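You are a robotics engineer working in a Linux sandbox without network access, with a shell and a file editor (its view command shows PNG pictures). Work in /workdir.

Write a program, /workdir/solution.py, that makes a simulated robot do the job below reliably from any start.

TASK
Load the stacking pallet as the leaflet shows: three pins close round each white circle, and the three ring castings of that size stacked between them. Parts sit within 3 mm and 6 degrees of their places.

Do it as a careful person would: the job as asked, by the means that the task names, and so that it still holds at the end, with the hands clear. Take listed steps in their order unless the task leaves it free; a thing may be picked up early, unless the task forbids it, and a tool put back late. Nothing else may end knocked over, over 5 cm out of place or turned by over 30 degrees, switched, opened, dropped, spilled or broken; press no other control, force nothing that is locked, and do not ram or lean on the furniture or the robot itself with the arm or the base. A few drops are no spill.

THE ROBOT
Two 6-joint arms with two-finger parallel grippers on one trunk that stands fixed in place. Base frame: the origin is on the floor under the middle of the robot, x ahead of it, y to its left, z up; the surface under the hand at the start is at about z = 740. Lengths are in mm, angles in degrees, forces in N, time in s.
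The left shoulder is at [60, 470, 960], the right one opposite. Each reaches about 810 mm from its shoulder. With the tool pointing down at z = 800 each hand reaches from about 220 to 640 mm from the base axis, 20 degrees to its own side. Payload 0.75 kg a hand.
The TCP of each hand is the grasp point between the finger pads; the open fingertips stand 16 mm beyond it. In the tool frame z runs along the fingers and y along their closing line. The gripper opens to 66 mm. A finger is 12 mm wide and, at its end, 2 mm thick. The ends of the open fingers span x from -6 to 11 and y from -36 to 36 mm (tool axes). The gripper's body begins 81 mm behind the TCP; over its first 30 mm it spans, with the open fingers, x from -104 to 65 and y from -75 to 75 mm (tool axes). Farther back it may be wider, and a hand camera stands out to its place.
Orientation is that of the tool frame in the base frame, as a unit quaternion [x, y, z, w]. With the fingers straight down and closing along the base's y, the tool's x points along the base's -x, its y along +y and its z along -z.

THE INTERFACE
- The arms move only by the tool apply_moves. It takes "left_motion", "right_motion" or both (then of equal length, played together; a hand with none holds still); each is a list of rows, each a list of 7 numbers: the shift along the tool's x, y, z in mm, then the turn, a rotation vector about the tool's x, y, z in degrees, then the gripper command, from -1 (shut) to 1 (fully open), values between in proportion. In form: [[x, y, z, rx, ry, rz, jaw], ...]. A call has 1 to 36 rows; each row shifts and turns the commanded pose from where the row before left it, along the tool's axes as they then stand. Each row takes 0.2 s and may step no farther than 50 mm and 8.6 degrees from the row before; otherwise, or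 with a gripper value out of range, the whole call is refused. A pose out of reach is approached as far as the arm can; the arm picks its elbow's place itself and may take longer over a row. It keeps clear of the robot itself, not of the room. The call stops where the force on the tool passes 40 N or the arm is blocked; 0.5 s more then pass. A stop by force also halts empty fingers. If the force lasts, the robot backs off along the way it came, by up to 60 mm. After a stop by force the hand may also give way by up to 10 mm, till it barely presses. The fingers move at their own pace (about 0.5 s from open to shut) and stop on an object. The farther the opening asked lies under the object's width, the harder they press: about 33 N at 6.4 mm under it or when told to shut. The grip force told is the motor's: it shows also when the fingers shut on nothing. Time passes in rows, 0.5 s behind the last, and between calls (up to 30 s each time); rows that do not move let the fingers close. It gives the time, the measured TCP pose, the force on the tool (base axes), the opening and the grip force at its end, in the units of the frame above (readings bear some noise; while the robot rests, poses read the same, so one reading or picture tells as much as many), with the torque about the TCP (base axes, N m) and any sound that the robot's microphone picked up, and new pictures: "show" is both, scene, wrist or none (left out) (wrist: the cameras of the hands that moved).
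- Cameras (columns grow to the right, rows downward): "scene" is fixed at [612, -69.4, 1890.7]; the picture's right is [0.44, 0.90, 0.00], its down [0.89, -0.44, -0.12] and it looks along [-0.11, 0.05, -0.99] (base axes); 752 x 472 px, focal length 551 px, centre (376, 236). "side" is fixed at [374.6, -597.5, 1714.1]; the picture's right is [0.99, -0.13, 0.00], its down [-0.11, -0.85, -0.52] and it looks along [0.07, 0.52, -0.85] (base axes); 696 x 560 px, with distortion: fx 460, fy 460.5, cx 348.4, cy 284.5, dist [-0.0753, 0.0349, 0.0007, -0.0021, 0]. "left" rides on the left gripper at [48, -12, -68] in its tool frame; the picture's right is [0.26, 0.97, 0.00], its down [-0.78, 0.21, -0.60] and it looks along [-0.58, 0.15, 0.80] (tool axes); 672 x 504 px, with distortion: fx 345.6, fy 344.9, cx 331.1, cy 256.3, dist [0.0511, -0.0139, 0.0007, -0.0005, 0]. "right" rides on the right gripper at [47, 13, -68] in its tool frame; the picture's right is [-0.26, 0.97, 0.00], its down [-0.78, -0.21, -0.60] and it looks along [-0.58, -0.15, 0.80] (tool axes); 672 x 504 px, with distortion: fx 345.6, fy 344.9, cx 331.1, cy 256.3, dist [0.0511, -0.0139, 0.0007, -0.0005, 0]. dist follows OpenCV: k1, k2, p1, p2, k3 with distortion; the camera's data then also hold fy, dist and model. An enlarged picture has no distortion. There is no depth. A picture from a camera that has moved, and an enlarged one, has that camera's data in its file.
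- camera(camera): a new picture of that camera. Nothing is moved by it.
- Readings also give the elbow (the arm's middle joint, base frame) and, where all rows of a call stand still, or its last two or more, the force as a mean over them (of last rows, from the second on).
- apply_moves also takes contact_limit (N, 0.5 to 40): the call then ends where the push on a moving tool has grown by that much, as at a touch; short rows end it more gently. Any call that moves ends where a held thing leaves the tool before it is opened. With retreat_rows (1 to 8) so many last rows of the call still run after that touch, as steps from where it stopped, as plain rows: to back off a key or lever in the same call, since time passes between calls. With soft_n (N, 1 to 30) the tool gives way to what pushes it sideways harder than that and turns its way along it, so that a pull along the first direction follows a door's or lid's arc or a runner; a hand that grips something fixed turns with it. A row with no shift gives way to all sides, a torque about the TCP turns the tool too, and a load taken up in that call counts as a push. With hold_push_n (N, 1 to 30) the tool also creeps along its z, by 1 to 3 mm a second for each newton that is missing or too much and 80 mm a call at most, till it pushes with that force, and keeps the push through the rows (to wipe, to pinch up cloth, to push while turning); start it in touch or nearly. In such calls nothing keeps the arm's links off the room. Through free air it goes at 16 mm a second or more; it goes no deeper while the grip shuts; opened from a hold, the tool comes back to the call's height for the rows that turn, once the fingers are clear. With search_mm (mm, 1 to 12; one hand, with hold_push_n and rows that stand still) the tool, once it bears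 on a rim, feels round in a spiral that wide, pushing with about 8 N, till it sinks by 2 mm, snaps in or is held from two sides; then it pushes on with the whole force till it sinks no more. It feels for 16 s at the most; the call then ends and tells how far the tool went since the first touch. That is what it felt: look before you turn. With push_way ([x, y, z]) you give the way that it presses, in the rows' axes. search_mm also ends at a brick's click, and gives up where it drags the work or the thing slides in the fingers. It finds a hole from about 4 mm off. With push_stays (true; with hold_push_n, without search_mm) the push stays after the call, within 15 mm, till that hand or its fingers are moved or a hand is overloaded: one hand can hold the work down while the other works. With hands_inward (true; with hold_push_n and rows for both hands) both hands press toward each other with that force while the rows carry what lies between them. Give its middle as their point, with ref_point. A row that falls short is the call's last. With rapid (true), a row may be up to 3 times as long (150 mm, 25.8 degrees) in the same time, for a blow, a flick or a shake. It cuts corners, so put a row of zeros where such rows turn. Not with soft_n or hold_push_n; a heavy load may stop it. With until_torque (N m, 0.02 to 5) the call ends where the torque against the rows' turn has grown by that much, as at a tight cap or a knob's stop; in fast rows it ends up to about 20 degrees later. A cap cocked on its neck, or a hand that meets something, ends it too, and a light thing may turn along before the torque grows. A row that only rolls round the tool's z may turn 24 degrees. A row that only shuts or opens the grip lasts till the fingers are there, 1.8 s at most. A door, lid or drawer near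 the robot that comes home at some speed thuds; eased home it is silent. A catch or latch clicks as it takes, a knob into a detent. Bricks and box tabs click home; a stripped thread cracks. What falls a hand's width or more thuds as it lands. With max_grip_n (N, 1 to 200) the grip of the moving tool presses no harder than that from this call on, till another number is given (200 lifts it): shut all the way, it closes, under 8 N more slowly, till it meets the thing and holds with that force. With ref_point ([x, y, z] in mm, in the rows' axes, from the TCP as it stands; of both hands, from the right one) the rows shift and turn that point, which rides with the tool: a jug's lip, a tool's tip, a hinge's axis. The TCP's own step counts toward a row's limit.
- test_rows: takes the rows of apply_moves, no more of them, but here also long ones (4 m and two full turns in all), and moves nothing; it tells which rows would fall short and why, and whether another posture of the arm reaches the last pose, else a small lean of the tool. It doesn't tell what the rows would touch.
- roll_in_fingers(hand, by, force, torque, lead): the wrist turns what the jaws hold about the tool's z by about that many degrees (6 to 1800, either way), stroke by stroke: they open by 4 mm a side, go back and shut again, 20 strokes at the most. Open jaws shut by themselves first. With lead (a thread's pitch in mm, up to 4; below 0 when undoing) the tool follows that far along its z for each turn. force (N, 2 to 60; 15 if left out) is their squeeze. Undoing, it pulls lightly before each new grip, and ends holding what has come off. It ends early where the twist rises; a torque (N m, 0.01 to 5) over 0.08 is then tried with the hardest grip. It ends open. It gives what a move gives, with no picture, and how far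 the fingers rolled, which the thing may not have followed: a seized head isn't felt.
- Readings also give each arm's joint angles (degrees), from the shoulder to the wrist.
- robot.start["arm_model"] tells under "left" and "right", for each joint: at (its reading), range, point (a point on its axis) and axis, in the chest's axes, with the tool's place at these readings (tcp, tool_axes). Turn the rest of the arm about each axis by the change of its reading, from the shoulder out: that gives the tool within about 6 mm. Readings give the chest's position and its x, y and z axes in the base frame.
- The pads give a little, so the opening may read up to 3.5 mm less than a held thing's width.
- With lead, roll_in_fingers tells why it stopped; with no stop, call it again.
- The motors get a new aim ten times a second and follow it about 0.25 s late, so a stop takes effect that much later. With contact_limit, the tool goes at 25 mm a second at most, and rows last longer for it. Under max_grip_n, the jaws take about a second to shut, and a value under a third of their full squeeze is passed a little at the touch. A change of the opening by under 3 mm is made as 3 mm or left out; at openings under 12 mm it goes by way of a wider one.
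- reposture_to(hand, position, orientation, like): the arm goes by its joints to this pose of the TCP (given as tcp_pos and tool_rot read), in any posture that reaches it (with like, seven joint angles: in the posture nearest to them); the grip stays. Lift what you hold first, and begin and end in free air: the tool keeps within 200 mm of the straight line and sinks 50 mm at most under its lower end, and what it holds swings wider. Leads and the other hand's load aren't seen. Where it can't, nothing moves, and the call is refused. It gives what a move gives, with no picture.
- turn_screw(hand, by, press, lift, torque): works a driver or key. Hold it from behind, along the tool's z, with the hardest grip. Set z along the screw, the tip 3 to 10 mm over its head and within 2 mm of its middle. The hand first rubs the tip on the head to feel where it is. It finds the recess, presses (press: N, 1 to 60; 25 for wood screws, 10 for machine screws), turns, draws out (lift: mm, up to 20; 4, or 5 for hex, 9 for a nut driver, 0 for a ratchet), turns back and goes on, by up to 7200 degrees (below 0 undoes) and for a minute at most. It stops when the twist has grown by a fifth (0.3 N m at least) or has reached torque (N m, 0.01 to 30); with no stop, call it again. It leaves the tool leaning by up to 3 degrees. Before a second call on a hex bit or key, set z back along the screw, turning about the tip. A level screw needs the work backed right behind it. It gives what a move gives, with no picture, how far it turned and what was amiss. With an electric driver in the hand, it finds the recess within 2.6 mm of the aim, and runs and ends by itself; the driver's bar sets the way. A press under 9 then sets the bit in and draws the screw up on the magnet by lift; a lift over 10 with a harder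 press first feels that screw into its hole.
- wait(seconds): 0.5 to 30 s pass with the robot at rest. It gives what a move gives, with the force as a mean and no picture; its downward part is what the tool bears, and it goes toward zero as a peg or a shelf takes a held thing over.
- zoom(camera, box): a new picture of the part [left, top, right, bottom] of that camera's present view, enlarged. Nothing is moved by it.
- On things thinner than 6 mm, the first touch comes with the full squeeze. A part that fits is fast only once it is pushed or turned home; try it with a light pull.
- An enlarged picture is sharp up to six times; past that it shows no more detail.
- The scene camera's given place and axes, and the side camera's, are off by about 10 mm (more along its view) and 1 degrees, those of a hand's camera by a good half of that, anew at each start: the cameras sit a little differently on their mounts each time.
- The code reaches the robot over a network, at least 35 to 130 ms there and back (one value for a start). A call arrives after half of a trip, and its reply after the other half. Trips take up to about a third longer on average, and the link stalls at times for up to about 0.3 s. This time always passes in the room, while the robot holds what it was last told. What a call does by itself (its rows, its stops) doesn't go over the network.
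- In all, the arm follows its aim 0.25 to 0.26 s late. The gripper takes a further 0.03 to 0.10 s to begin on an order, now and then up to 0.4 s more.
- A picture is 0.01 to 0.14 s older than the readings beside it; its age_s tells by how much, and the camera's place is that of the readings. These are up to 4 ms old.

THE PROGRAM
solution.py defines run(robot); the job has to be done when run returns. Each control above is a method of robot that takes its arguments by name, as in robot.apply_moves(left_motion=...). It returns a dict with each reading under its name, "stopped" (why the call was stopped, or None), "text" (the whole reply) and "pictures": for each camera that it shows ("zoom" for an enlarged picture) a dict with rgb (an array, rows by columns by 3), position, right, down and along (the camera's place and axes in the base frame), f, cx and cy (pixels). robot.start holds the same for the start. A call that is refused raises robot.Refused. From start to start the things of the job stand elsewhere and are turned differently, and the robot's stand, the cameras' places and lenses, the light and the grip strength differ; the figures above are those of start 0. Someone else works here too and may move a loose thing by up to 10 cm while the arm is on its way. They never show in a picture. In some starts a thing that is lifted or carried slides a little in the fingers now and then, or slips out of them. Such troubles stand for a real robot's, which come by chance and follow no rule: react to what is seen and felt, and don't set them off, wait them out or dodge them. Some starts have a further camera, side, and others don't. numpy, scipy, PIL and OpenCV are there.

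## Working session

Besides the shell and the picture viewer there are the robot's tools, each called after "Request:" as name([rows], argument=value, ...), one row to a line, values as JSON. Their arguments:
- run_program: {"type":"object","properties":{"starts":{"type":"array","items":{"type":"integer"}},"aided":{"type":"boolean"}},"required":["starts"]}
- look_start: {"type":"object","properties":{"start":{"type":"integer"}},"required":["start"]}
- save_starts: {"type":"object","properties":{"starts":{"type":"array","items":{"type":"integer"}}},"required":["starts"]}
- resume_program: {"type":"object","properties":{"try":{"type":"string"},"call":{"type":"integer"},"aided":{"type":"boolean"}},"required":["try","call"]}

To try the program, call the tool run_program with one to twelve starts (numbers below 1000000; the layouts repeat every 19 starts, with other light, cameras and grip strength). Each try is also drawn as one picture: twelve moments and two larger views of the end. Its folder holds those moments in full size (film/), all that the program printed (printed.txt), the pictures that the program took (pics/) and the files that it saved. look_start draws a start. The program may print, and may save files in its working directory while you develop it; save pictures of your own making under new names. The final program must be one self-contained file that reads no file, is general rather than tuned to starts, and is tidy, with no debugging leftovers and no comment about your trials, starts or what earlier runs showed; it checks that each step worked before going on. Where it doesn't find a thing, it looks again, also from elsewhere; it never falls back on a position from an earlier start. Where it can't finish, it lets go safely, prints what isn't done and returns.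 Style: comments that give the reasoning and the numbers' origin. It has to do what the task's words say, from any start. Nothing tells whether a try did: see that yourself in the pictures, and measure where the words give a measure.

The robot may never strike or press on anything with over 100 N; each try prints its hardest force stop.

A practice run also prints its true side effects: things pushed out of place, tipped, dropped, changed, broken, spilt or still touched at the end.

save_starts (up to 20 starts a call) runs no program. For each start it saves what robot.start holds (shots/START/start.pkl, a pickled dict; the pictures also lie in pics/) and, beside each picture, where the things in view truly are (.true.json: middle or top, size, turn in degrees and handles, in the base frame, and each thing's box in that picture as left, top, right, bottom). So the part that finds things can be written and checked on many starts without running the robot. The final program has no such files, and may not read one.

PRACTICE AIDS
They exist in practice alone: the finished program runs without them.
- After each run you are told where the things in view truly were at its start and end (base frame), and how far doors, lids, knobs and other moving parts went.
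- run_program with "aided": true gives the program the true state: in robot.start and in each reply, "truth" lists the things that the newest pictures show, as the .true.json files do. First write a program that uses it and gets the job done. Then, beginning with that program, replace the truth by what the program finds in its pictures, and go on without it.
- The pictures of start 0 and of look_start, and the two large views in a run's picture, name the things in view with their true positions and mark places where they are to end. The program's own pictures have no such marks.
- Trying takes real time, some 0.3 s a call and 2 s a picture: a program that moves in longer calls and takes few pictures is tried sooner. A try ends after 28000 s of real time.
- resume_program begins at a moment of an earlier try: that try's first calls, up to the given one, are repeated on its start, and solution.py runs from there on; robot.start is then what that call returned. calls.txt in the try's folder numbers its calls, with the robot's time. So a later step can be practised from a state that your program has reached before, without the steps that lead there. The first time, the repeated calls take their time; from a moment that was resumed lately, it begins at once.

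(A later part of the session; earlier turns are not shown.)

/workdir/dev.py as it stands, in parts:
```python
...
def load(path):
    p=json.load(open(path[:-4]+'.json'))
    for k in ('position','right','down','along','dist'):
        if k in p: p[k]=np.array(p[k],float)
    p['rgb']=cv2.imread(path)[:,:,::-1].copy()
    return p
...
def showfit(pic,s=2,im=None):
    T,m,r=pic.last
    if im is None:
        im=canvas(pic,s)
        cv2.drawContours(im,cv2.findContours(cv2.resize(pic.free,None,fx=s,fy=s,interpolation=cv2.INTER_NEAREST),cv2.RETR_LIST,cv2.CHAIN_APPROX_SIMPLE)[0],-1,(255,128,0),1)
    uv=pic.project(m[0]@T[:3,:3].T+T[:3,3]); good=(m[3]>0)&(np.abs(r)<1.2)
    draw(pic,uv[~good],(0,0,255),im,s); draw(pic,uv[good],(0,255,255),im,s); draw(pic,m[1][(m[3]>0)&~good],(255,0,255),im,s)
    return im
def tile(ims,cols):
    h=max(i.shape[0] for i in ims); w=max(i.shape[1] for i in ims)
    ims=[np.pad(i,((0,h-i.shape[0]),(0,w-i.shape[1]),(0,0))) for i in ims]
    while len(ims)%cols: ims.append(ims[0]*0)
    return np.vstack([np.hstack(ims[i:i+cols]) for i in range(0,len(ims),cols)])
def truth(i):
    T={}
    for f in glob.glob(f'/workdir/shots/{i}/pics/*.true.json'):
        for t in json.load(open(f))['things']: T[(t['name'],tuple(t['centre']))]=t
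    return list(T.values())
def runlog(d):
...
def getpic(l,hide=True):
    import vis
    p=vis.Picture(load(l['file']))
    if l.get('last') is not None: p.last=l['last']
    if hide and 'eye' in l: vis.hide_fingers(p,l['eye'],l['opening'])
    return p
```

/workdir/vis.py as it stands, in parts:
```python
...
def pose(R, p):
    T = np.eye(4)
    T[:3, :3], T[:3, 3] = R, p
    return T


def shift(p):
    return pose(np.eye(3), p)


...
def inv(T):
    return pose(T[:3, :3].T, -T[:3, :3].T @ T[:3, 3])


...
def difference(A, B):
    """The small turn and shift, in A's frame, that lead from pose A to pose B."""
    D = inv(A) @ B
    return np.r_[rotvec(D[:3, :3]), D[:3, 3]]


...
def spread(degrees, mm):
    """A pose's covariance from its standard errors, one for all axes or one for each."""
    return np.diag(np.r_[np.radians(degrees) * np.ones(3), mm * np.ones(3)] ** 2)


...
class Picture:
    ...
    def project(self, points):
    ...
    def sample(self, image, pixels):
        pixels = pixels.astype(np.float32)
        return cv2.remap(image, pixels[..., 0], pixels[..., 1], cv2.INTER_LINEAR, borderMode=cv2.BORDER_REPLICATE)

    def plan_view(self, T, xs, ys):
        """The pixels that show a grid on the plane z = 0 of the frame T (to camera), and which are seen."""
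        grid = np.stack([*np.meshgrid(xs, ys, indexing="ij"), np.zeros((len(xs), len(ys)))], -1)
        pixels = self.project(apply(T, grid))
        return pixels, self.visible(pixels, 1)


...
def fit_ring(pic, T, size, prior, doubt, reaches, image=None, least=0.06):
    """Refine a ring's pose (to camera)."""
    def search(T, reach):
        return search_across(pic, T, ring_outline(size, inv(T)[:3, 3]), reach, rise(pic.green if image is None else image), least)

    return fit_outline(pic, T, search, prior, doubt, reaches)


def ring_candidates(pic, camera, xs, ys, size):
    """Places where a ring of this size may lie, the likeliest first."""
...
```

```bash
cd /workdir; cat arm.py devhook.py dev.py exp.py
```

```text
# ----------------------------------------------------------------------------
# An arm: soft joints with friction, and readings that are a little off.
# ----------------------------------------------------------------------------

class Trouble(Exception):
    """A step did not work; the message says what was seen or felt."""


MAX_OPENING = 66.0
# Measured on slow moves, in degrees, shoulder to wrist: how far the command must lead a joint before it slides.
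FRICTION = np.radians([0.28, 0.85, 0.66, 0.15, 0.40, 0.32])
PARK_RADIUS, PARK_Z = 220.0, 1040.0


def tool_axes(heading, tilt):
    """Fingers down, leaning `tilt` toward `heading`; the closing line stays level, the camera trails."""
    return rot(Z * heading) @ rot(Y * (np.pi - tilt))


class Arm:
    def __init__(self, robot, name):
        self.robot, self.name = robot, name
        model = robot.start["arm_model"][name]
        points = np.array(model["point"])
        self.shoulder = points[1] + robot.start["chest position"]
        self.outward = np.sign(self.shoulder[1])
        self.links = norm(np.diff([points[1], points[3], points[5], model["tcp"]], axis=0))
        self.take_readings(robot.start)
        # The shoulder's reading counts from the upper arm's main tube, not from the line to the elbow.
        self.shoulder_limit = np.radians(model["range"][1][1] - model["at"][1]) + self.joints(self.read)[1]

        self.jaw = MAX_OPENING
        self.load = 0.0  # kg in the fingers
        self.eye = inv(Picture(robot.start["pictures"][name]).pose) @ self.read  # tool to camera

        # Rows are relative to the commanded pose, which isn't told, so it is tracked here.
        self.aim = None
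        self.trim = np.zeros(6)  # how far the middle of each joint's dead band lies from the expected sag
        self.side = np.zeros(6)  # where the command stands in each dead band, -1 to 1

        # A Kalman filter learns from every picture how the true pose differs from the read one (see error_terms).
        sigma = np.r_[np.radians([2.5] * 6 + [1.5] * 4 + [2.0] * 3), np.diag(spread(1.0, 8.0)) ** 0.5,
                      np.diag(spread(0.7, 3.0)) ** 0.5, np.diag(spread(0.3, 1.0)) ** 0.5]
        self.error, self.error_covariance = np.zeros(len(sigma)), np.diag(sigma ** 2)
        self.last_seen = self.read

    def take_readings(self, reply):
        self.read = pose(Rotation.from_quat(reply[self.name + "_tool_rot"]).as_matrix(), reply[self.name + "_tcp_pos"])
        self.opening = reply[self.name + "_opening"]
        self.force = np.array(reply[self.name + "_contact_force"])

    # -- Kinematics: waist, shoulder, elbow, and a wrist whose three axes meet.

    def joints(self, T):
        upper, fore, hand = self.links
        w = T[:3, 3] - T[:3, 2] * hand - self.shoulder
        d = min(norm(w), upper + fore - 0.01)
        line = np.arctan2(np.hypot(w[0], w[1]), w[2])
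        a = line - np.arccos((upper ** 2 + d * d - fore ** 2) / (2 * upper * d))
        b = line + np.arccos((fore ** 2 + d * d - upper ** 2) / (2 * fore * d))
        waist = np.arctan2(w[1], w[0])
        R = (rot(Z * waist) @ rot(Y * b)).T @ T[:3, :3]
        return np.array([waist, a, b - a, np.arctan2(R[1, 2], R[0, 2]), np.arccos(R[2, 2]), np.arctan2(R[2, 1], -R[2, 0])])

    def chain(self, q):
        """The tool's pose, and the turn and shift (base axes, at the TCP) that each joint gives it."""
        T, axes, points = shift(self.shoulder), [], []
        for angle, axis, length in zip(q, (Z, Y, Y, Z, Y, Z), (0, *self.links[:2], 0, 0, self.links[2])):
            axes.append(T[:3, :3] @ axis)
            points.append(T[:3, 3])
            T = T @ pose(rot(axis * angle), 0) @ shift(Z * length)
        return T, np.vstack([np.transpose(axes), np.cross(axes, T[:3, 3] - np.array(points)).T])

    def strain(self, T):
        """0 for an easy pose, 1 at the end of what the arm can still move well in."""
        _, shoulder, elbow, forearm, wrist, hand = np.degrees(self.joints(T))
        return max(0.0, (50 - elbow) / 30, 1 + (shoulder - np.degrees(self.shoulder_limit) + 2) / 10, (elbow - 135) / 15,
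                   (35 - wrist) / 20, (wrist - 105) / 15, (abs(forearm) - 60) / 50, (abs(hand) - 110) / 40)

    # -- Read and true poses

    def error_terms(self, T):
        """What may part the true pose from the read one, as columns of turn and shift at the TCP.

        An offset of each joint; the give of the pitch joints under the arm's weight and under a load;
        the place of the arm's base; that of the tool on the wrist; and a local remainder.
        """
        q = self.joints(T)
        J = self.chain(q)[1]
        upper, fore, hand = np.sin(q[1]), np.sin(q[1] + q[2]), np.hypot(T[0, 2], T[1, 2])
        weight = J[:, [1, 1, 2, 4]] * [upper, fore, fore, hand]
        load = J[:, [1, 2, 4]] * [upper + fore, fore, hand] * self.load / 2
        return np.hstack([J, weight, load, adjoint(shift(self.shoulder - T[:3, 3])), adjoint(pose(T[:3, :3], 0)), np.eye(6)])

    def to_true(self, T):
        e = self.error_terms(T) @ self.error
        return pose(rot(e[:3]) @ T[:3, :3], T[:3, 3] + e[3:])

    def to_read(self, T):
        guess = T
        for _ in range(3):
            e = self.error_terms(guess) @ self.error
            guess = pose(rot(-e[:3]) @ T[:3, :3], T[:3, 3] - e[3:])
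        return guess

    @property
    def tool(self):
        return self.to_true(self.read)

    @property
    def camera(self):
        return self.tool @ inv(self.eye)

    def doubt(self, part):
        """How unsure the camera's pose is, as the covariance of the part's pose in its own frame."""
        # The remainder drifts as the arm moves: about 1 mm and 0.3 degrees over a hand's width.
        moved = difference(self.last_seen, self.read)
        way = min(norm(moved[3:]) / 100 + norm(moved[:3]) / 0.5, 3.0)
        self.error_covariance[-6:, -6:] += spread(0.3, 1.0) * (way + 0.02)
        self.last_seen = self.read
        H = self.error_terms(self.read)
        return carried(inv(part) @ shift(self.tool[:3, 3]), H @ self.error_covariance @ H.T)

    def learn(self, part, fit, part_doubt=0.0):
        """Take in that the part, whose pose is known to within part_doubt, was seen at fit.pose."""
        seen, expected = part @ inv(fit.pose) @ self.eye, self.tool
        surprise = np.r_[rotvec(seen[:3, :3] @ expected[:3, :3].T), seen[:3, 3] - expected[:3, 3]]
        # The readings' own steps are 0.1 degrees and 0.1 mm.
        noise = carried(shift(-expected[:3, 3]) @ part, fit.covariance + part_doubt) + spread(0.1, 0.15)
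        H, P = self.error_terms(self.read), self.error_covariance
        gain = P @ H.T @ np.linalg.inv(H @ P @ H.T + noise)
        self.error, self.error_covariance = self.error + gain @ surprise, P - gain @ H @ P

    def look(self, hidden=True):
        reply = self.robot.camera(camera=self.name)
        pic = Picture(reply["pictures"][self.name])
        if hidden:
            hide_fingers(pic, self.eye, self.opening)
        return pic

    # -- Moving

    def sag(self, q):
        """By how much the command must lie above the joints' place to carry the arm and its load (measured)."""
        upper, fore, hand = np.sin(q[1]), np.sin(q[1] + q[2]), np.sin(q[1] + q[2] + q[4])
        own = np.array([0, 1.5 * upper + 0.2 * fore, 0.7 * fore, 0, 0, 0])
        extra = np.array([0, 0.64 * (upper + fore) + 0.42 * hand, 0.74 * fore + 0.5 * hand, 0, 3.0 * hand, 0])
        return -np.radians(own + extra * self.load) + self.trim

    def send(self, rows, **options):
        """Play rows; False if the call was cut short."""
        command = 2 * self.jaw / MAX_OPENING - 1
        for k in range(0, len(rows), 36):
            motion = [[*map(float, row), command] for row in rows[k:k + 36]]
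            reply = self.robot.apply_moves(**{self.name + "_motion": motion}, **options)
            self.take_readings(reply)
            self.reply = reply  # DEV
            if reply["stopped"] or "short" in reply["text"]:
                print("CUT", self.name, reply["stopped"], [l for l in reply["text"].split("\n") if "short" in l])  # DEV
                return False
        return True

    def reposture(self, T):
        """Go to a read pose by an absolute command, after which the commanded pose is known."""
        q = self.joints(T)
        self.trim = np.zeros(6)
        aim = self.chain(q + self.sag(q))[0]
        reply = self.robot.reposture_to(hand=self.name, position=aim[:3, 3].tolist(),
                                        orientation=Rotation.from_matrix(aim[:3, :3]).as_quat().tolist())
        self.take_readings(reply)
        self.aim = aim
        self.update_bands(np.zeros(6))

    def update_bands(self, moved):
        """A joint that has just slid lies at the edge of its dead band; one that stuck lies within it."""
        q = self.joints(self.read)
        lead = wrap(self.joints(self.aim) - q) - self.sag(q)
        slid = (np.abs(moved) > np.radians(0.08)) & (moved * self.side > 0) & (np.abs(self.side) > 0.9)
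        self.side = np.where(slid, self.side, np.clip(lead / FRICTION, -1, 1))
        self.trim = self.trim + lead - self.side * FRICTION

    def follow(self, path, free=True, rest=1):
        """Lead the tool through these read poses, one a row, with the sag and the friction allowed for.

        free: nothing is touched on the way, so the end tells where the dead bands lie.
        Returns False if the move was cut short.
        """
        first = before = self.joints(self.read)
        rows = []
        for T in path:
            q = self.joints(T)
            # A joint that is to move by 0.04 degrees or more is pushed to that edge of its band.
            self.side = np.clip(self.side + wrap(q - before) / np.radians(0.02), -1, 1)
            aim = self.chain(q + self.sag(q) + self.side * FRICTION)[0]
            step = difference(self.aim, aim)
            n = int(max(norm(step[3:]) / 49, np.degrees(norm(step[:3])) / 8.4)) + 1
            rows += [np.r_[rot(-step[:3] * k / n) @ step[3:] / n, np.degrees(step[:3]) / n] for k in range(n)]
            self.aim, before = aim, q
        whole = self.send(rows + [np.zeros(6)] * rest)
        q = self.joints(self.read)
        if not whole:
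            # After a stop the command is set back to about where the tool is.
            self.aim = self.chain(q + self.sag(q))[0]
            self.side = np.zeros(6)
        elif free:
            self.update_bands(wrap(q - first))
        return whole

    def line(self, T, speed=15.0, **options):
        """Straight to a true pose, at about `speed` mm a row, easing out so that the joints don't coast on."""
        start, goal = self.read, self.to_read(T)
        step = difference(start, goal)
        n = int(max(norm(step[3:]), norm(step[:3]) * 300) / speed * 1.3) + 1
        return self.follow([start @ twist(step * np.sin(np.pi / 2 * k / n)) for k in range(1, n + 1)], **options)

    def miss(self, T, point=(0, 0, 0)):
        """How far a point of the tool is from where it would be at T: across, up, and the turn in degrees."""
        tool = self.tool
        d = apply(tool, point) - apply(T, point)
        return norm(d[:2]), d[2], np.degrees(norm(difference(tool, T)[:3]))

    def settle(self, T, within=0.7, point=(0, 0, 0), speed=15.0):
        """Go to a true pose in free air and correct until the point is `within` mm of its place across."""
        for _ in range(6):
            if not self.line(T, speed):
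                raise Trouble("the %s arm was stopped on its way" % self.name)
            across, up, turn = self.miss(T, point)
            print("   settle %.1f %.1f %.1f" % (across, up, turn))  # DEV
            if across < within and abs(up) < 2 * within and turn < 0.5 + within / 2:
                break

    def grip(self, opening):
        self.jaw = opening
        self.send([np.zeros(6)])

    def polar(self, T):
        """Distance and bearing from the shoulder, height, and the tool's turn from plumb and facing outward."""
        d = T[:3, 3] - self.shoulder
        bearing = np.arctan2(d[1], d[0])
        return np.r_[np.hypot(d[0], d[1]), bearing, T[2, 3], rotvec(rot(-Z * bearing) @ T[:3, :3] @ tool_axes(0, 0).T)]

    def from_polar(self, p):
        position = self.shoulder * [1, 1, 0] + rot(Z * p[1]) @ [p[0], 0, p[2]]
        return pose(rot(Z * p[1]) @ rot(p[3:]) @ tool_axes(0, 0), position)

    def travel(self, T, height):
        """To a true pose by way of a level swing round the shoulder with the TCP at `height` or above."""
        start, goal = self.polar(self.read), self.polar(self.to_read(T))
        level = height + goal[2] - T[2, 3]
        corners = [start, start.copy(), goal.copy(), goal]
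        corners[1][2], corners[2][2] = max(start[2], level), max(goal[2], level)
        path = []
        for a, b in zip(corners, corners[1:]):
            d = b - a
            far = max(norm([d[0], d[1] * max(a[0], b[0]), d[2]]) / 32, np.degrees(abs(d[1]) + norm(d[3:])) / 6)
            if far > 0.05:
                n = int(far * 1.3) + 2
                path += [self.from_polar(a + d * (1 - np.cos(np.pi * k / n)) / 2) for k in range(1, n + 1)]
        if path and not self.follow(path):
            raise Trouble("the %s arm was stopped on its way" % self.name)

    def parked_pose(self):
        """Folded and swung 60 degrees outward: clear of the other arm, and of the scene camera's view of the mat."""
        return self.from_polar(np.array([PARK_RADIUS, self.outward * np.radians(60), PARK_Z, 0, 0, 0]))


import pickle
np.set_printoptions(precision=1, suppress=True, linewidth=200)
LOG = []
def note(tag, arm=None, pic=None, **kw):
    if arm is not None:
        kw.update(arm=arm.name, read=arm.read, tool=arm.tool, eye=arm.eye, opening=arm.opening)
    if pic is not None:
        kw.update(key=pic.key, last=getattr(pic, 'last', None))
    LOG.append(dict(tag=tag, **kw))
    pickle.dump(LOG, open('log.pkl', 'wb'))
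_init = Picture.__init__
def _init2(self, data):
    _init(self, data); self.key = int(np.asarray(data['rgb'])[::7, ::7].astype(np.int64).sum())
Picture.__init__ = _init2
import json,cv2,numpy as np,pickle,glob,time
from scipy.spatial.transform import Rotation
np.set_printoptions(precision=2,suppress=True,linewidth=200)
def load(path):
    p=json.load(open(path[:-4]+'.json'))
    for k in ('position','right','down','along','dist'):
        if k in p: p[k]=np.array(p[k],float)
    p['rgb']=cv2.imread(path)[:,:,::-1].copy()
    return p
def canvas(pic,s=2,gamma=0.8):
    return cv2.resize((255*(pic.rgb[:,:,::-1]/255.)**gamma).astype(np.uint8),None,fx=s,fy=s,interpolation=cv2.INTER_CUBIC)
def draw(pic,uv,col=(0,0,255),im=None,s=2):
    if im is None: im=canvas(pic,s)
    for u in np.atleast_2d(uv):
        if np.all(np.abs(u)<5000): cv2.circle(im,tuple(np.round(((u+.5)*s-.5)*8).astype(int)),8,col,-1,cv2.LINE_AA,3)
    return im
def showfit(pic,s=2,im=None):
    T,m,r=pic.last
    if im is None:
        im=canvas(pic,s)
        cv2.drawContours(im,cv2.findContours(cv2.resize(pic.free,None,fx=s,fy=s,interpolation=cv2.INTER_NEAREST),cv2.RETR_LIST,cv2.CHAIN_APPROX_SIMPLE)[0],-1,(255,128,0),1)
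    uv=pic.project(m[0]@T[:3,:3].T+T[:3,3]); good=(m[3]>0)&(np.abs(r)<1.2)
    draw(pic,uv[~good],(0,0,255),im,s); draw(pic,uv[good],(0,255,255),im,s); draw(pic,m[1][(m[3]>0)&~good],(255,0,255),im,s)
    return im
def tile(ims,cols):
    h=max(i.shape[0] for i in ims); w=max(i.shape[1] for i in ims)
    ims=[np.pad(i,((0,h-i.shape[0]),(0,w-i.shape[1]),(0,0))) for i in ims]
    while len(ims)%cols: ims.append(ims[0]*0)
    return np.vstack([np.hstack(ims[i:i+cols]) for i in range(0,len(ims),cols)])
def truth(i):
    T={}
    for f in glob.glob(f'/workdir/shots/{i}/pics/*.true.json'):
        for t in json.load(open(f))['things']: T[(t['name'],tuple(t['centre']))]=t
    return list(T.values())
def runlog(d):
    import os
    L=pickle.load(open(d+'/log.pkl','rb'))
    if os.path.exists(d+'/keys.pkl'): K=pickle.load(open(d+'/keys.pkl','rb'))
    else:
        K={int(cv2.imread(f)[::7,::7].astype(np.int64).sum()):f for f in glob.glob(d+'/pics/*.png')}; pickle.dump(K,open(d+'/keys.pkl','wb'))
    for l in L:
        if 'key' in l: l['file']=K.get(l['key'])
    return L
def getpic(l,hide=True):
    import vis
    p=vis.Picture(load(l['file']))
    if l.get('last') is not None: p.last=l['last']
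    if hide and 'eye' in l: vis.hide_fingers(p,l['eye'],l['opening'])
    return p
def box_round(pic, camera, point, half):
    c = apply(inv(camera), point); uv = pic.project(c); w = half * pic.f[0] / c[2]
    return [int(max(0, uv[0] - w)), int(max(0, uv[1] - w)), int(min(pic.size[0], uv[0] + w)), int(min(pic.size[1], uv[1] + w))]
def see_pallet(arm, P, tag, holes=HOLES):
    pic = arm.look(); prior = inv(arm.camera) @ P; doubt = 4 * arm.doubt(P)
    T = match_holes(pic, prior, doubt, holes)
    fit = fit_pallet(pic, prior if T is None else T, prior, doubt, holes)
    before = arm.tool; arm.learn(P, fit); d = difference(before, arm.tool)
    print(tag, T is not None, fit.hits, round(fit.share, 2), 'change', np.degrees(d[:3]), d[3:], 'sd', np.sqrt(np.diag(doubt))[3:] / 2)
    note(tag, arm, pic, P=P)
    return pic
def grip_pose(point, heading, tilt, at):
    R = tool_axes(heading, tilt); return pose(R, point - R @ at)
def run(robot):
    L, R = Arm(robot, 'left'), Arm(robot, 'right')
    for a in (L, R): a.reposture(a.read); a.travel(a.parked_pose(), 1040); print(a.miss(a.parked_pose()))
    scene = Picture(robot.camera(camera='scene')['pictures']['scene'])
    P = find_pallet(scene, scene.pose)
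    z = Picture(robot.zoom(camera='scene', box=box_round(scene, scene.pose, P[:3, 3], 170))['pictures']['zoom'])
    prior = inv(z.pose) @ P; doubt = carried(inv(prior), spread(1.5, 25))
    T = match_holes(z, prior, spread(2, 4), HOLES); fit = fit_pallet(z, T, prior, doubt, HOLES); print(fit.hits, fit.share)
    cam = P @ inv(fit.pose); print(difference(z.pose, cam)); note('scene', None, scene, cam=cam, P=P); note('zoom', None, z)
    a = R
    c = apply(P, CIRCLES[2]); hd = np.arctan2(*(c - a.shoulder)[1::-1])
    a.travel(pose(tool_axes(hd, 0.15), c + [-10, 0, 150]), 960)
    pic = a.look(False); f = find_fingers(pic, a.opening, a.eye); print('fingers', f.share, difference(a.eye, f.pose)); a.eye = f.pose
    prior = inv(a.camera) @ P; doubt = spread(3, 25); hide_fingers(pic, a.eye, a.opening)
    fit = fit_pallet(pic, match_holes(pic, prior, doubt, HOLES), prior, doubt, HOLES)
    Q = a.camera @ fit.pose; c2 = apply(Q, CIRCLES[2]); Q = flat_pose(0, 0, 762, rotvec(P[:3, :3])[2]); Q[:2, 3] = (c2 - Q[:3, :3] @ CIRCLES[2])[:2]
    print('anchor', difference(P, Q)); cam = Q @ inv(P) @ cam; P = Q
    a.doubt(P); a.learn(P, fit); note('first', a, pic, P=P)
    print([(s, p) for s, p in find_rings(scene, cam)])
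    B, q = find_block(scene, cam, [450, 0], 450, P); print('block', B[:3, 3], q)
    order = np.argsort(norm(apply(B, BLOCK_HOLES) - a.shoulder))
    for k, (hole, tilt) in enumerate(((PIN_HOLES[1, 0], 38), (PIN_HOLES[1, 2], 25), (PIN_HOLES[2, 2], 8))):
        tilt = np.radians(tilt); at = np.array([4, 0, 13.])
        src = lambda: apply(B, BLOCK_HOLES[order[k]])
        hd = np.arctan2(*(src() - a.shoulder)[1::-1])
        a.grip(66)
        for up, back in ((130, 130 * np.tan(tilt) + 10), (80, 0)):
            a.travel(grip_pose(src() + Z * up - rot(Z * hd) @ X * min(back, 40) , hd, tilt if back == 0 else 0.1, at), 900)
            pic = a.look()
            loose = spread(np.array([.05, .05, 3]), np.array([8, 8, .2])) if back else spread(np.array([.05, .05, .5]), np.array([1, 1, .2]))
            if back: B, q = find_block(pic, a.camera, B[:3, 3], 40, P) if k == 0 else (B, 0)
            prior = inv(a.camera) @ B; doubt = 4 * a.doubt(B) + loose
            fit = fit_block(pic, prior, prior, doubt, (20, 10, 5, 2.5)); a.learn(B, fit, loose)
            Q = a.camera @ fit.pose; d = difference(B, Q); print('block', q, fit.hits, fit.share, np.degrees(d[:3]), d[3:])
            B = flat_pose(Q[0, 3], Q[1, 3], 762, rotvec(Q[:3, :3])[2]); note('block', a, pic, B=B)
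        a.grip(30)
        a.settle(grip_pose(src() + Z * 58, hd, tilt, at), point=at)
        a.settle(grip_pose(src() + Z * 36, hd, tilt, at), point=at, speed=8)
        note('pregrip', a, a.look(), B=B)
        t0 = a.tool; a.grip(0); print('closed', a.opening, a.reply['right_finger_force'], difference(t0, a.tool)[3:], a.force)
        pin = inv(a.tool) @ shift(src())
        note('grip', a, a.look(), pin=pin)
        a.load = 0.07
        a.line(shift(Z * 35) @ a.tool, 6); print('lifted', a.opening, a.force)
        note('lift', a, a.look(), pin=pin)
        dst = apply(P, hole); hd = np.arctan2(*(dst - a.shoulder)[1::-1])
        goal = lambda up: flat_pose(*(dst + Z * up), hd - np.arctan2(*(t0[:3, 1] * [1, -1, 1])[:2]) * -1 * -1) @ inv(pin)
        goal = lambda up: grip_pose(dst + Z * (36 + up), hd, tilt, at)
        a.travel(goal(80), 900); print('strain', a.strain(a.read))
        see_pallet(a, P, 'high'); LOG[-1]['pin'] = pin
        a.settle(goal(26), 1.5); see_pallet(a, P, 'low'); LOG[-1]['pin'] = pin
        a.settle(goal(20), 0.5, inv(goal(0))[:3, :3] @ (dst - goal(0)[:3, 3])); see_pallet(a, P, 'lower'); LOG[-1]['pin'] = pin
        note('zoom', None, Picture(robot.zoom(camera='right', box=[200, 0, 470, 230])['pictures']['zoom']))
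        a.line(goal(-3), 3, free=False); print('in?', a.miss(goal(0)), a.force)
        note('in', a, a.look(), pin=pin)
        a.grip(30); a.load = 0
        a.line(shift(Z * 50) @ a.tool); note('out', a, a.look(), P=P)
    a.travel(a.parked_pose(), 950)
```

View /workdir/start0/pics/000_scene.png

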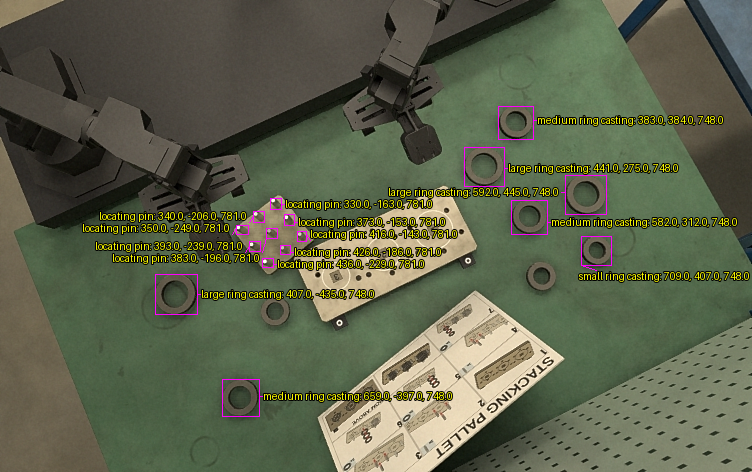

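View /workdir/start0/pics/000_side.png

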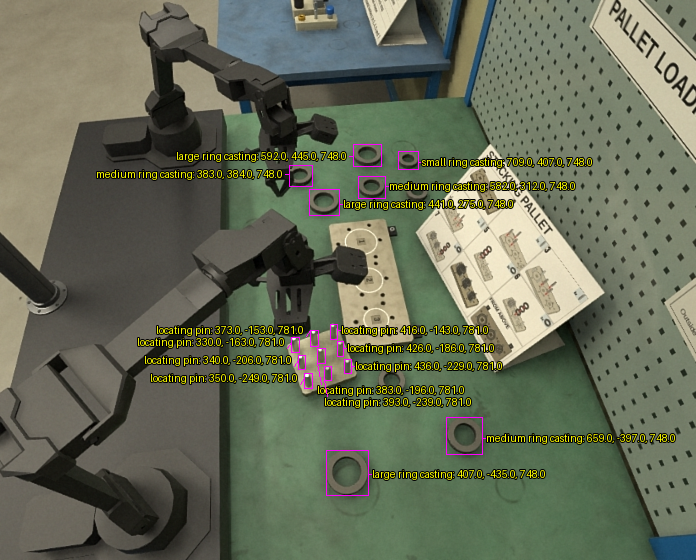

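```bash
cd /workdir; ls runs runs/007*; cat runs/007*/printed.txt | head -60; python3 -c "
from dev import *
for t in truth(0): print(t)
"; ls v | head -100
```

```text
runs:
002_start14
003_start2
004_start2
005_start2
006_start2
006_start6
007_start0

runs/007_start0:
calls.txt
film
film.png
keys.pkl
log.pkl
pics
printed.txt
solution.py
(np.float64(2.400676082208736), np.float64(-1.7999999999999545), np.float64(0.6856941794253552))
(np.float64(2.986481209935168), np.float64(-0.20000000000004547), np.float64(0.3755264018129536))
566 0.9826388888888888
[  0.    0.   -0.   -6.3  11.1 -24.6]
fingers 0.9868421052631579 [-0.   0.  -0.   0.2  2.4 -0.9]
anchor [  0.    0.    0.  -17.5   9.8   0. ]
[(1, array([576.6, 314.5, 755.9])), (2, array([ 524.7, -259.3,  755.9])), (1, array([ 653.1, -396.5,  755.9])), (2, array([701.1, 278.3, 755.9])), (1, array([377.6, 385.3, 755.9])), (2, array([703.8, 409.7, 755.9])), (0, array([586.4, 446.3, 755.9])), (0, array([ 402. , -432.5,  755.9]))]
block [ 376. -196.  762.] 0.8154639329349511
block 0.633340781183365 79 0.7452830188679245 [ 0.  -0.1 -0.1] [ 2.6  0.9 -0.1]
CUT right None ["right hand out of reach, approached as far as the arm can: row 11 (row 11: the arm can't take that pose from this posture; short by 9.0 mm and 0.0 degrees)"]
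Traceback (most recent call last):
  File "solution.py", line 865, in run
    a.travel(grip_pose(src() + Z * up - rot(Z * hd) @ X * min(back, 40) , hd, tilt if back == 0 else 0.1, at), 900)
    ~~~~~~~~^^^^^^^^^^^^^^^^^^^^^^^^^^^^^^^^^^^^^^^^^^^^^^^^^^^^^^^^^^^^^^^^^^^^^^^^^^^^^^^^^^^^^^^^^^^^^^^^^^^^^^^
  File "solution.py", line 804, in travel
    raise Trouble("the %s arm was stopped on its way" % self.name)
<run_path>.Trouble: the right arm was stopped on its way
{'name': 'locating pin', 'centre': [330.0, -163.0, 781.0], 'size': [14.0, 14.0, 71.0], 'yaw': -77.0, 'tilt': 0, 'foot_top_z': [746.0, 817.0]}
{'name': 'locating pin', 'centre': [340.0, -206.0, 781.0], 'size': [14.0, 14.0, 71.0], 'yaw': -77.0, 'tilt': 0, 'foot_top_z': [746.0, 817.0]}
{'name': 'locating pin', 'centre': [350.0, -249.0, 781.0], 'size': [14.0, 14.0, 71.0], 'yaw': -77.0, 'tilt': 0, 'foot_top_z': [746.0, 817.0]}
{'name': 'locating pin', 'centre': [373.0, -153.0, 781.0], 'size': [14.0, 14.0, 71.0], 'yaw': -77.0, 'tilt': 0, 'foot_top_z': [746.0, 817.0], 'box': [-21, 20, 44, 47]}
{'name': 'locating pin', 'centre': [383.0, -196.0, 781.0], 'size': [14.0, 14.0, 71.0], 'yaw': -77.0, 'tilt': 0, 'foot_top_z': [746.0, 817.0]}
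{'name': 'locating pin', 'centre': [393.0, -239.0, 781.0], 'size': [14.0, 14.0, 71.0], 'yaw': -77.0, 'tilt': 0, 'foot_top_z': [746.0, 817.0]}
{'name': 'locating pin', 'centre': [416.0, -143.0, 781.0], 'size': [14.0, 14.0, 71.0], 'yaw': -77.0, 'tilt': 0, 'foot_top_z': [746.0, 817.0], 'box': [4, 82, 66, 113]}
{'name': 'locating pin', 'centre': [426.0, -186.0, 781.0], 'size': [14.0, 14.0, 71.0], 'yaw': -77.0, 'tilt': 0, 'foot_top_z': [746.0, 817.0], 'box': [-20, 78, 12, 104]}
{'name': 'locating pin', 'centre': [436.0, -229.0, 781.0], 'size': [14.0, 14.0, 71.0], 'yaw': -77.0, 'tilt': 0, 'foot_top_z': [746.0, 817.0]}
{'name': 'large ring casting', 'centre': [441.0, 275.0, 748.0], 'size': [84.0, 84.0, 16.0], 'yaw': -93.0, 'tilt': 0, 'foot_top_z': [740.0, 756.0], 'box': [424, 188, 503, 256]}
{'name': 'large ring casting', 'centre': [592.0, 445.0, 748.0], 'size': [84.0, 84.0, 16.0], 'yaw': 88.0, 'tilt': 0, 'foot_top_z': [740.0, 756.0], 'box': [533, 334, 545, 349]}
{'name': 'large ring casting', 'centre': [407.0, -435.0, 748.0], 'size': [84.0, 84.0, 16.0], 'yaw': -32.0, 'tilt': 0, 'foot_top_z': [740.0, 756.0]}
{'name': 'medium ring casting', 'centre': [383.0, 384.0, 748.0], 'size': [72.0, 72.0, 16.0], 'yaw': -121.0, 'tilt': 0, 'foot_top_z': [740.0, 756.0], 'box': [539, 168, 618, 234]}
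{'name': 'medium ring casting', 'centre': [582.0, 312.0, 748.0], 'size': [72.0, 72.0, 16.0], 'yaw': -65.0, 'tilt': 0, 'foot_top_z': [740.0, 756.0], 'box': [411, 292, 465, 335]}
{'name': 'medium ring casting', 'centre': [659.0, -397.0, 748.0], 'size': [72.0, 72.0, 16.0], 'yaw': -22.0, 'tilt': 0, 'foot_top_z': [740.0, 756.0]}
{'name': 'small ring casting', 'centre': [709.0, 407.0, 748.0], 'size': [60.0, 60.0, 16.0], 'yaw': -93.0, 'tilt': 0, 'foot_top_z': [740.0, 756.0], 'box': [436, 364, 477, 395]}
a.png
b.png
sc0.png
sc12.png
sc18.png
sc6.png
```

```bash
cd /workdir; for d in runs/006_start2 runs/006_start6 runs/005_start2; do echo $d; ls -l --time-style=full-iso $d | head -12; ls $d/pics | wc -l; tail -2 $d/calls.txt; done; cat runs/007_start0/calls.txt; python3 -c "
import pickle
s=pickle.load(open('shots/0/start.pkl','rb'))
print(s['arm_model']['right']); print(s.keys())"
```

```text
runs/006_start2
total 45080
-rw-r--r-- 1 agent agent     1331 1970-01-01 00:00:00.000000000 +0000 calls.txt
drwxr-xr-x 2 agent agent     4096 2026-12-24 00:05:09.979742545 +0000 film
-rw-r--r-- 1 agent agent  1364075 1970-01-01 00:00:00.000000000 +0000 film.png
-rw-r--r-- 1 agent agent 44756434 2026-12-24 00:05:01.799742246 +0000 log.pkl
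drwxr-xr-x 2 agent agent     4096 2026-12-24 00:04:59.415981482 +0000 pics
-rw-r--r-- 1 agent agent     2841 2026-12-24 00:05:01.733337124 +0000 printed.txt
-rw-r--r-- 1 agent agent    13765 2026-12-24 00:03:19.373301715 +0000 solution.py
96
60 89.0 s apply_moves
61 92.2 s apply_moves
runs/006_start6
total 45092
-rw-r--r-- 1 agent agent     1331 1970-01-01 00:00:00.000000000 +0000 calls.txt
drwxr-xr-x 2 agent agent     4096 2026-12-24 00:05:09.795742539 +0000 film
-rw-r--r-- 1 agent agent  1379887 1970-01-01 00:00:00.000000000 +0000 film.png
-rw-r--r-- 1 agent agent 44756434 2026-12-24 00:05:02.267742264 +0000 log.pkl
drwxr-xr-x 2 agent agent     4096 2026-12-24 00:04:59.947672430 +0000 pics
-rw-r--r-- 1 agent agent     2838 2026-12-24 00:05:02.244964513 +0000 printed.txt
-rw-r--r-- 1 agent agent    13765 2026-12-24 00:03:18.776868920 +0000 solution.py
96
60 90.9 s apply_moves
61 94.0 s apply_moves
runs/005_start2
total 7628
-rw-r--r-- 1 agent agent    4553 1970-01-01 00:00:00.000000000 +0000 calls.txt
drwxr-xr-x 2 agent agent    4096 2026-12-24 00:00:34.659732483 +0000 film
-rw-r--r-- 1 agent agent 1278817 1970-01-01 00:00:00.000000000 +0000 film.png
-rw-r--r-- 1 agent agent 6490012 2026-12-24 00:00:21.897226483 +0000 log.pkl
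drwxr-xr-x 2 agent agent    4096 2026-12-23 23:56:47.407288458 +0000 pics
-rw-r--r-- 1 agent agent    1454 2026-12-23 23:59:35.937335752 +0000 printed.txt
-rw-r--r-- 1 agent agent   12987 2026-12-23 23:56:31.456083158 +0000 solution.py
20
198 284.4 s apply_moves
199 285.3 s apply_moves
1 0.8 s reposture_to
2 8.8 s apply_moves
3 11.0 s apply_moves
4 11.8 s reposture_to
5 19.0 s apply_moves
6 19.1 s camera
7 19.4 s zoom
8 27.3 s apply_moves
9 30.3 s apply_moves
10 30.3 s camera
11 32.6 s apply_moves
12 35.8 s apply_moves
13 35.9 s camera
14 38.9 s apply_moves
{'at': [39.49, 2.99, 0.0, 87.1, 0.11, 91.1, 39.32], 'range': [[-175.0, 175.0], [-104.0, 70.0], [0.0, 0.0], [2.0, 178.0], [-175.0, 175.0], [-105.0, 126.0], [-175.0, 175.0]], 'point': [[60.0, -470.0, -48.0], [60.0, -470.0, 0.0], [60.0, -470.0, 0.0], [118.0, -422.2, 296.5], [272.3, -295.0, 296.2], [349.5, -231.5, 296.0], [347.7, -232.7, 191.3]], 'axis': [[0.0, 0.0, 1.0], [-0.6359, 0.7718, 0.0], [0.0, 0.0, 0.0], [-0.6359, 0.7718, 0.0], [0.7718, 0.6359, -0.0016], [-0.6359, 0.7718, 0.0019], [-0.0173, -0.0118, -0.9998]], 'slides': [False, False, False, False, False, False, False], 'tcp': [346.1, -233.8, 96.3], 'tool_axes': [[-0.9999, -0.0021, 0.0165], [-0.0023, 0.9999, -0.0118], [-0.0165, -0.0118, -0.9998]]}
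dict_keys(['stopped', 'text', 'time', 'left_tcp_pos', 'left_tool_rot', 'left_contact_force', 'left_ft_torque', 'left_opening', 'left_finger_force', 'left_joint angles', 'left_elbow', 'right_tcp_pos', 'right_tool_rot', 'right_contact_force', 'right_ft_torque', 'right_opening', 'right_finger_force', 'right_joint angles', 'right_elbow', 'chest position', 'chest axes', 'pictures', 'arm_model'])
```

```bash
cd /workdir; python3 -c "
from dev import *
import vis
ims=[]
for i in range(19):
    p=vis.Picture(load(f'shots/{i}/pics/000_scene.png'))
    xs,ys=np.arange(950,150,-3.),np.arange(650,-650,-3.)
    px,seen=p.plan_view(vis.inv(p.pose)@vis.shift([0,0,745]),xs,ys)
    im=(p.sample(p.rgb,px)*seen[...,None])[:,:,::-1]
    im=(255*(im/255)**0.7).astype(np.uint8).copy()
    cv2.putText(im,str(i),(5,20),0,0.7,(0,0,255),2)
    ims.append(im)
cv2.imwrite('v/a.png',tile(ims,4))
"
```

```text
(no output)
```

View /workdir/v/a.png

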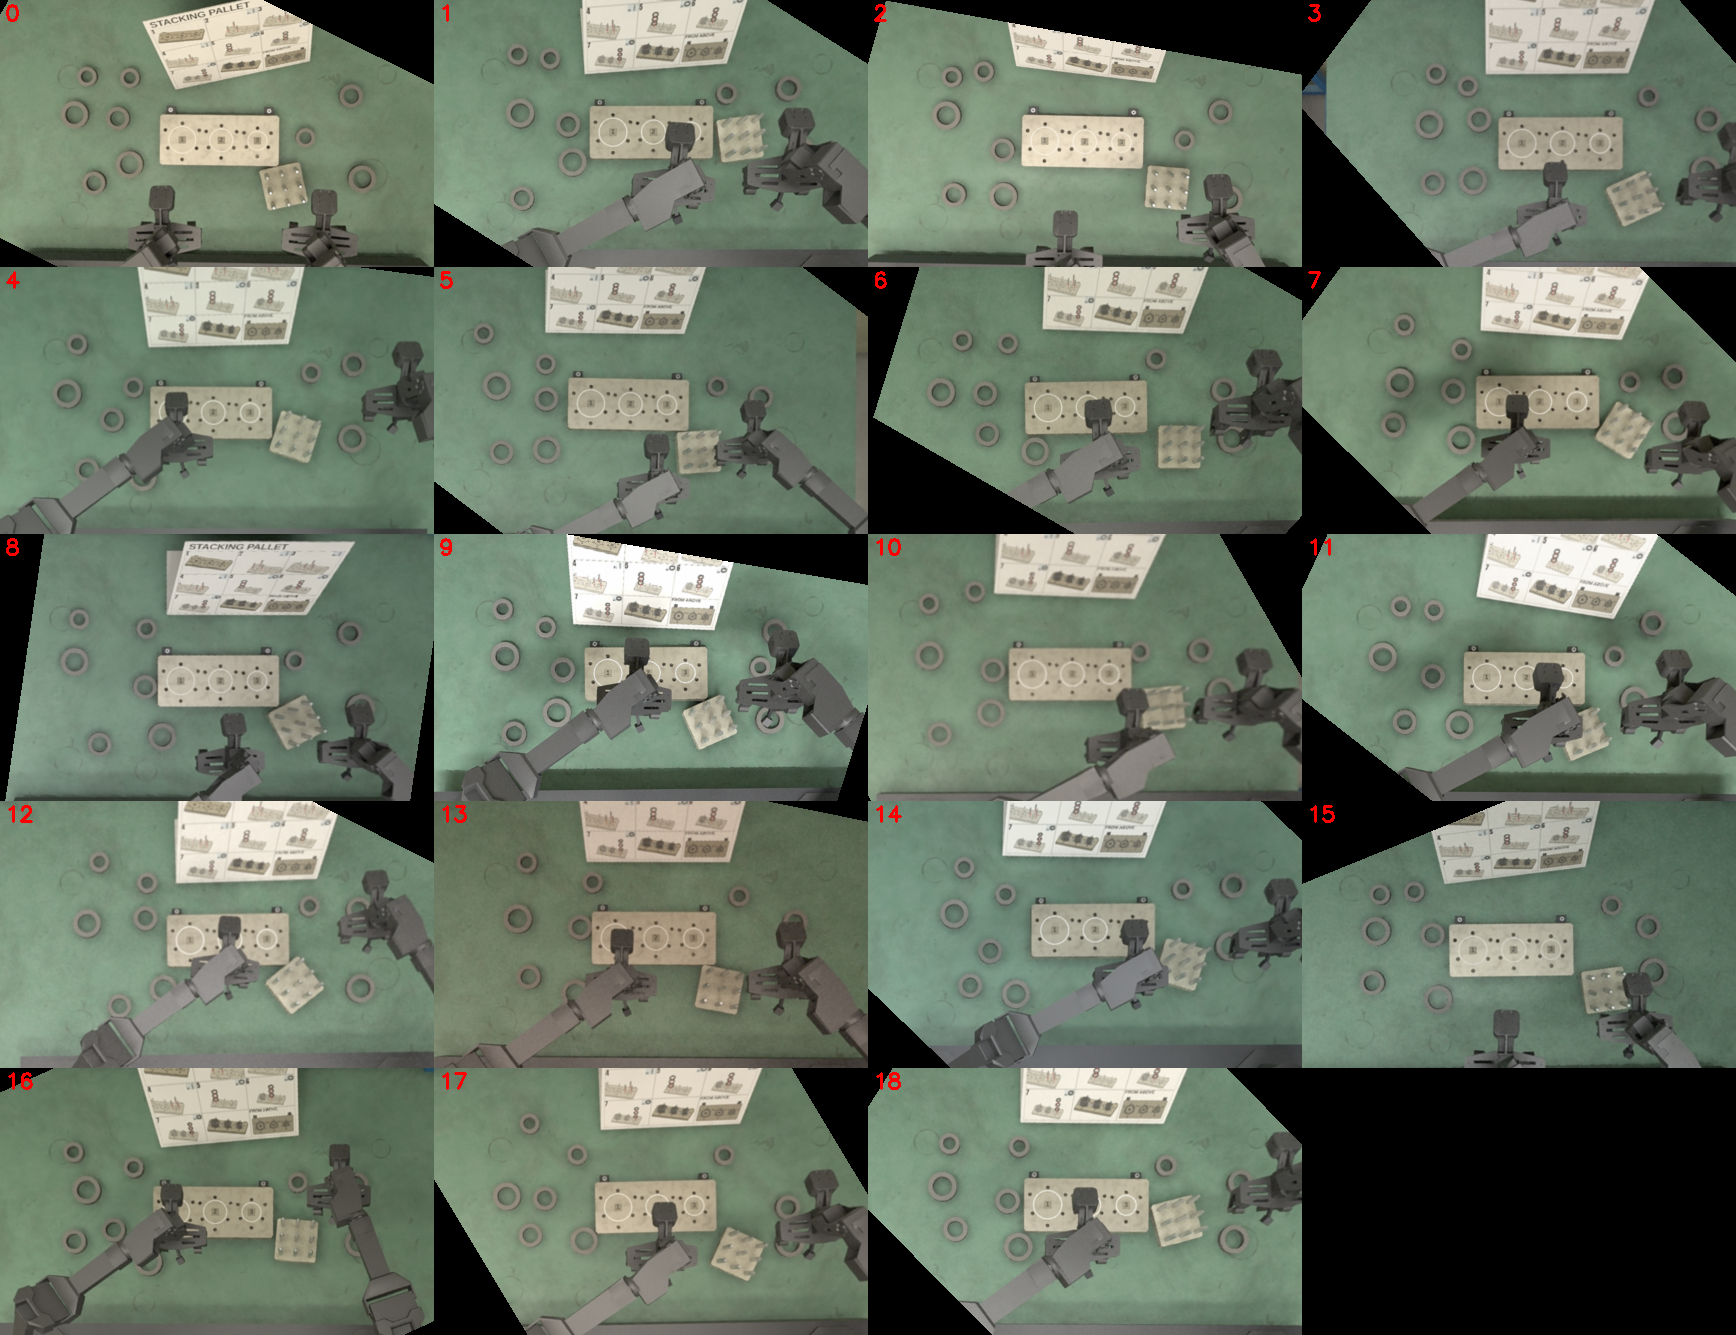

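```bash
cd /workdir; cat > t1.py <<'EOF'
from dev import *
import vis
from vis import *
L=runlog('runs/007_start0'); l=L[0]; pic=getpic(l); cam=l['cam']
xs, ys = np.arange(200, 950, 2.0), np.arange(-750, 750, 2.0)
for size in range(3):
    for guess in ring_candidates(pic, cam, xs, ys, size):
        prior = inv(cam) @ guess
        out=[]
        for least in (0.06,0.04,0.03):
            fit = fit_ring(pic, prior, size, prior, spread(0.05, np.array([5, 5, 1])), (3, 2, 1.5),least=least)
            out+=[fit.share,fit.hits]
        print(size,guess[:2,3],np.array(out))
EOF
python3 t1.py
```

```text
0 [604. 436.] [ 0.94 87.    0.94 87.    0.94 87.  ]
0 [ 420. -444.] [ 0.85 79.    0.85 79.    0.85 79.  ]
0 [454. 268.] [ 0.79 74.    0.79 74.    0.79 74.  ]
0 [ 670. -406.] [ 0.26 24.    0.26 24.    0.26 24.  ]
0 [594. 304.] [ 0.29 27.    0.29 27.    0.29 27.  ]
0 [396. 374.] [ 0.31 29.    0.31 29.    0.31 29.  ]
1 [ 670. -406.] [ 0.99 90.    0.99 90.    0.99 90.  ]
1 [594. 304.] [ 0.99 91.    0.99 91.    0.99 91.  ]
1 [396. 376.] [ 0.98 91.    0.98 91.    0.98 91.  ]
1 [604. 436.] [ 0.4 37.   0.4 37.   0.4 37. ]
1 [ 420. -444.] [ 0.38 35.    0.39 36.    0.4  37.  ]
1 [454. 268.] [ 0.41 38.    0.41 38.    0.41 38.  ]
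1 [718. 268.] [ 0.27 25.    0.27 25.    0.27 25.  ]
1 [722. 400.] [ 0.26 24.    0.26 24.    0.26 24.  ]
1 [ 542. -268.] [ 0.3 27.   0.3 27.   0.3 27. ]
1 [310. 706.] [ 0.1   9.    0.13 12.    0.18 16.  ]
2 [718. 268.] [ 0.99 90.    0.99 90.    0.99 90.  ]
2 [722. 400.] [ 0.97 88.    0.97 88.    0.97 88.  ]
2 [ 542. -270.] [ 1. 88.  1. 88.  1. 88.]
2 [396. 376.] [ 0.4 36.   0.4 36.   0.4 36. ]
2 [ 670. -406.] [ 0.33 30.    0.33 30.    0.33 30.  ]
2 [594. 304.] [ 0.41 38.    0.41 38.    0.41 38.  ]
2 [312. 696.] [ 0.13 12.    0.16 14.    0.17 15.  ]
2 [ 426. -456.] [ 0.27 25.    0.27 25.    0.27 25.  ]
2 [598. 450.] [ 0.34 31.    0.34 31.    0.34 31.  ]
2 [296. 732.] [ 0.08  7.    0.12 11.    0.09  8.  ]
2 [596. 424.] [ 0.29 26.    0.29 26.    0.29 26.  ]
2 [ 406. -450.] [ 0.3 27.   0.3 27.   0.3 27. ]
2 [444. 278.] [ 0.34 31.    0.34 31.    0.34 31.  ]
2 [618. 440.] [ 0.3 28.   0.3 28.   0.3 28. ]
2 [466. 274.] [ 0.3 27.   0.3 27.   0.3 27. ]
```

```bash
cd /workdir; cat > t1.py <<'EOF'
from dev import *
import vis
from vis import *
L=runlog('runs/007_start0'); l=L[0]; pic=getpic(l); cam=l['cam']
xs, ys = np.arange(200, 950, 2.0), np.arange(-750, 750, 2.0)
ims=[]
for size in range(2):
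    for guess in ring_candidates(pic, cam, xs, ys, size)[:3]:
        prior = inv(cam) @ guess
        fit = fit_ring(pic, prior, size, prior, spread(0.05, np.array([5, 5, 1])), (3, 2, 1.5))
        im=showfit(pic,8); u,v=(pic.project(fit.pose[:3,3])*8).astype(int)
        ims.append(im[max(v-220,0):v+220,u-220:u+220]); print(difference(prior,fit.pose))
cv2.imwrite('v/a.png',tile(ims,3))
EOF
python3 t1.py
```

```text
[-0.   -0.    0.   -0.02  0.05 -0.09]
[ 0.   -0.    0.   -0.42  1.68 -0.09]
[-0.   -0.    0.   -1.03  0.56 -0.04]
[ 0.    0.    0.    0.64 -0.23 -0.1 ]
[-0.   -0.    0.    0.1   0.72 -0.08]
[-0.   -0.    0.   -0.89 -0.51 -0.1 ]
```

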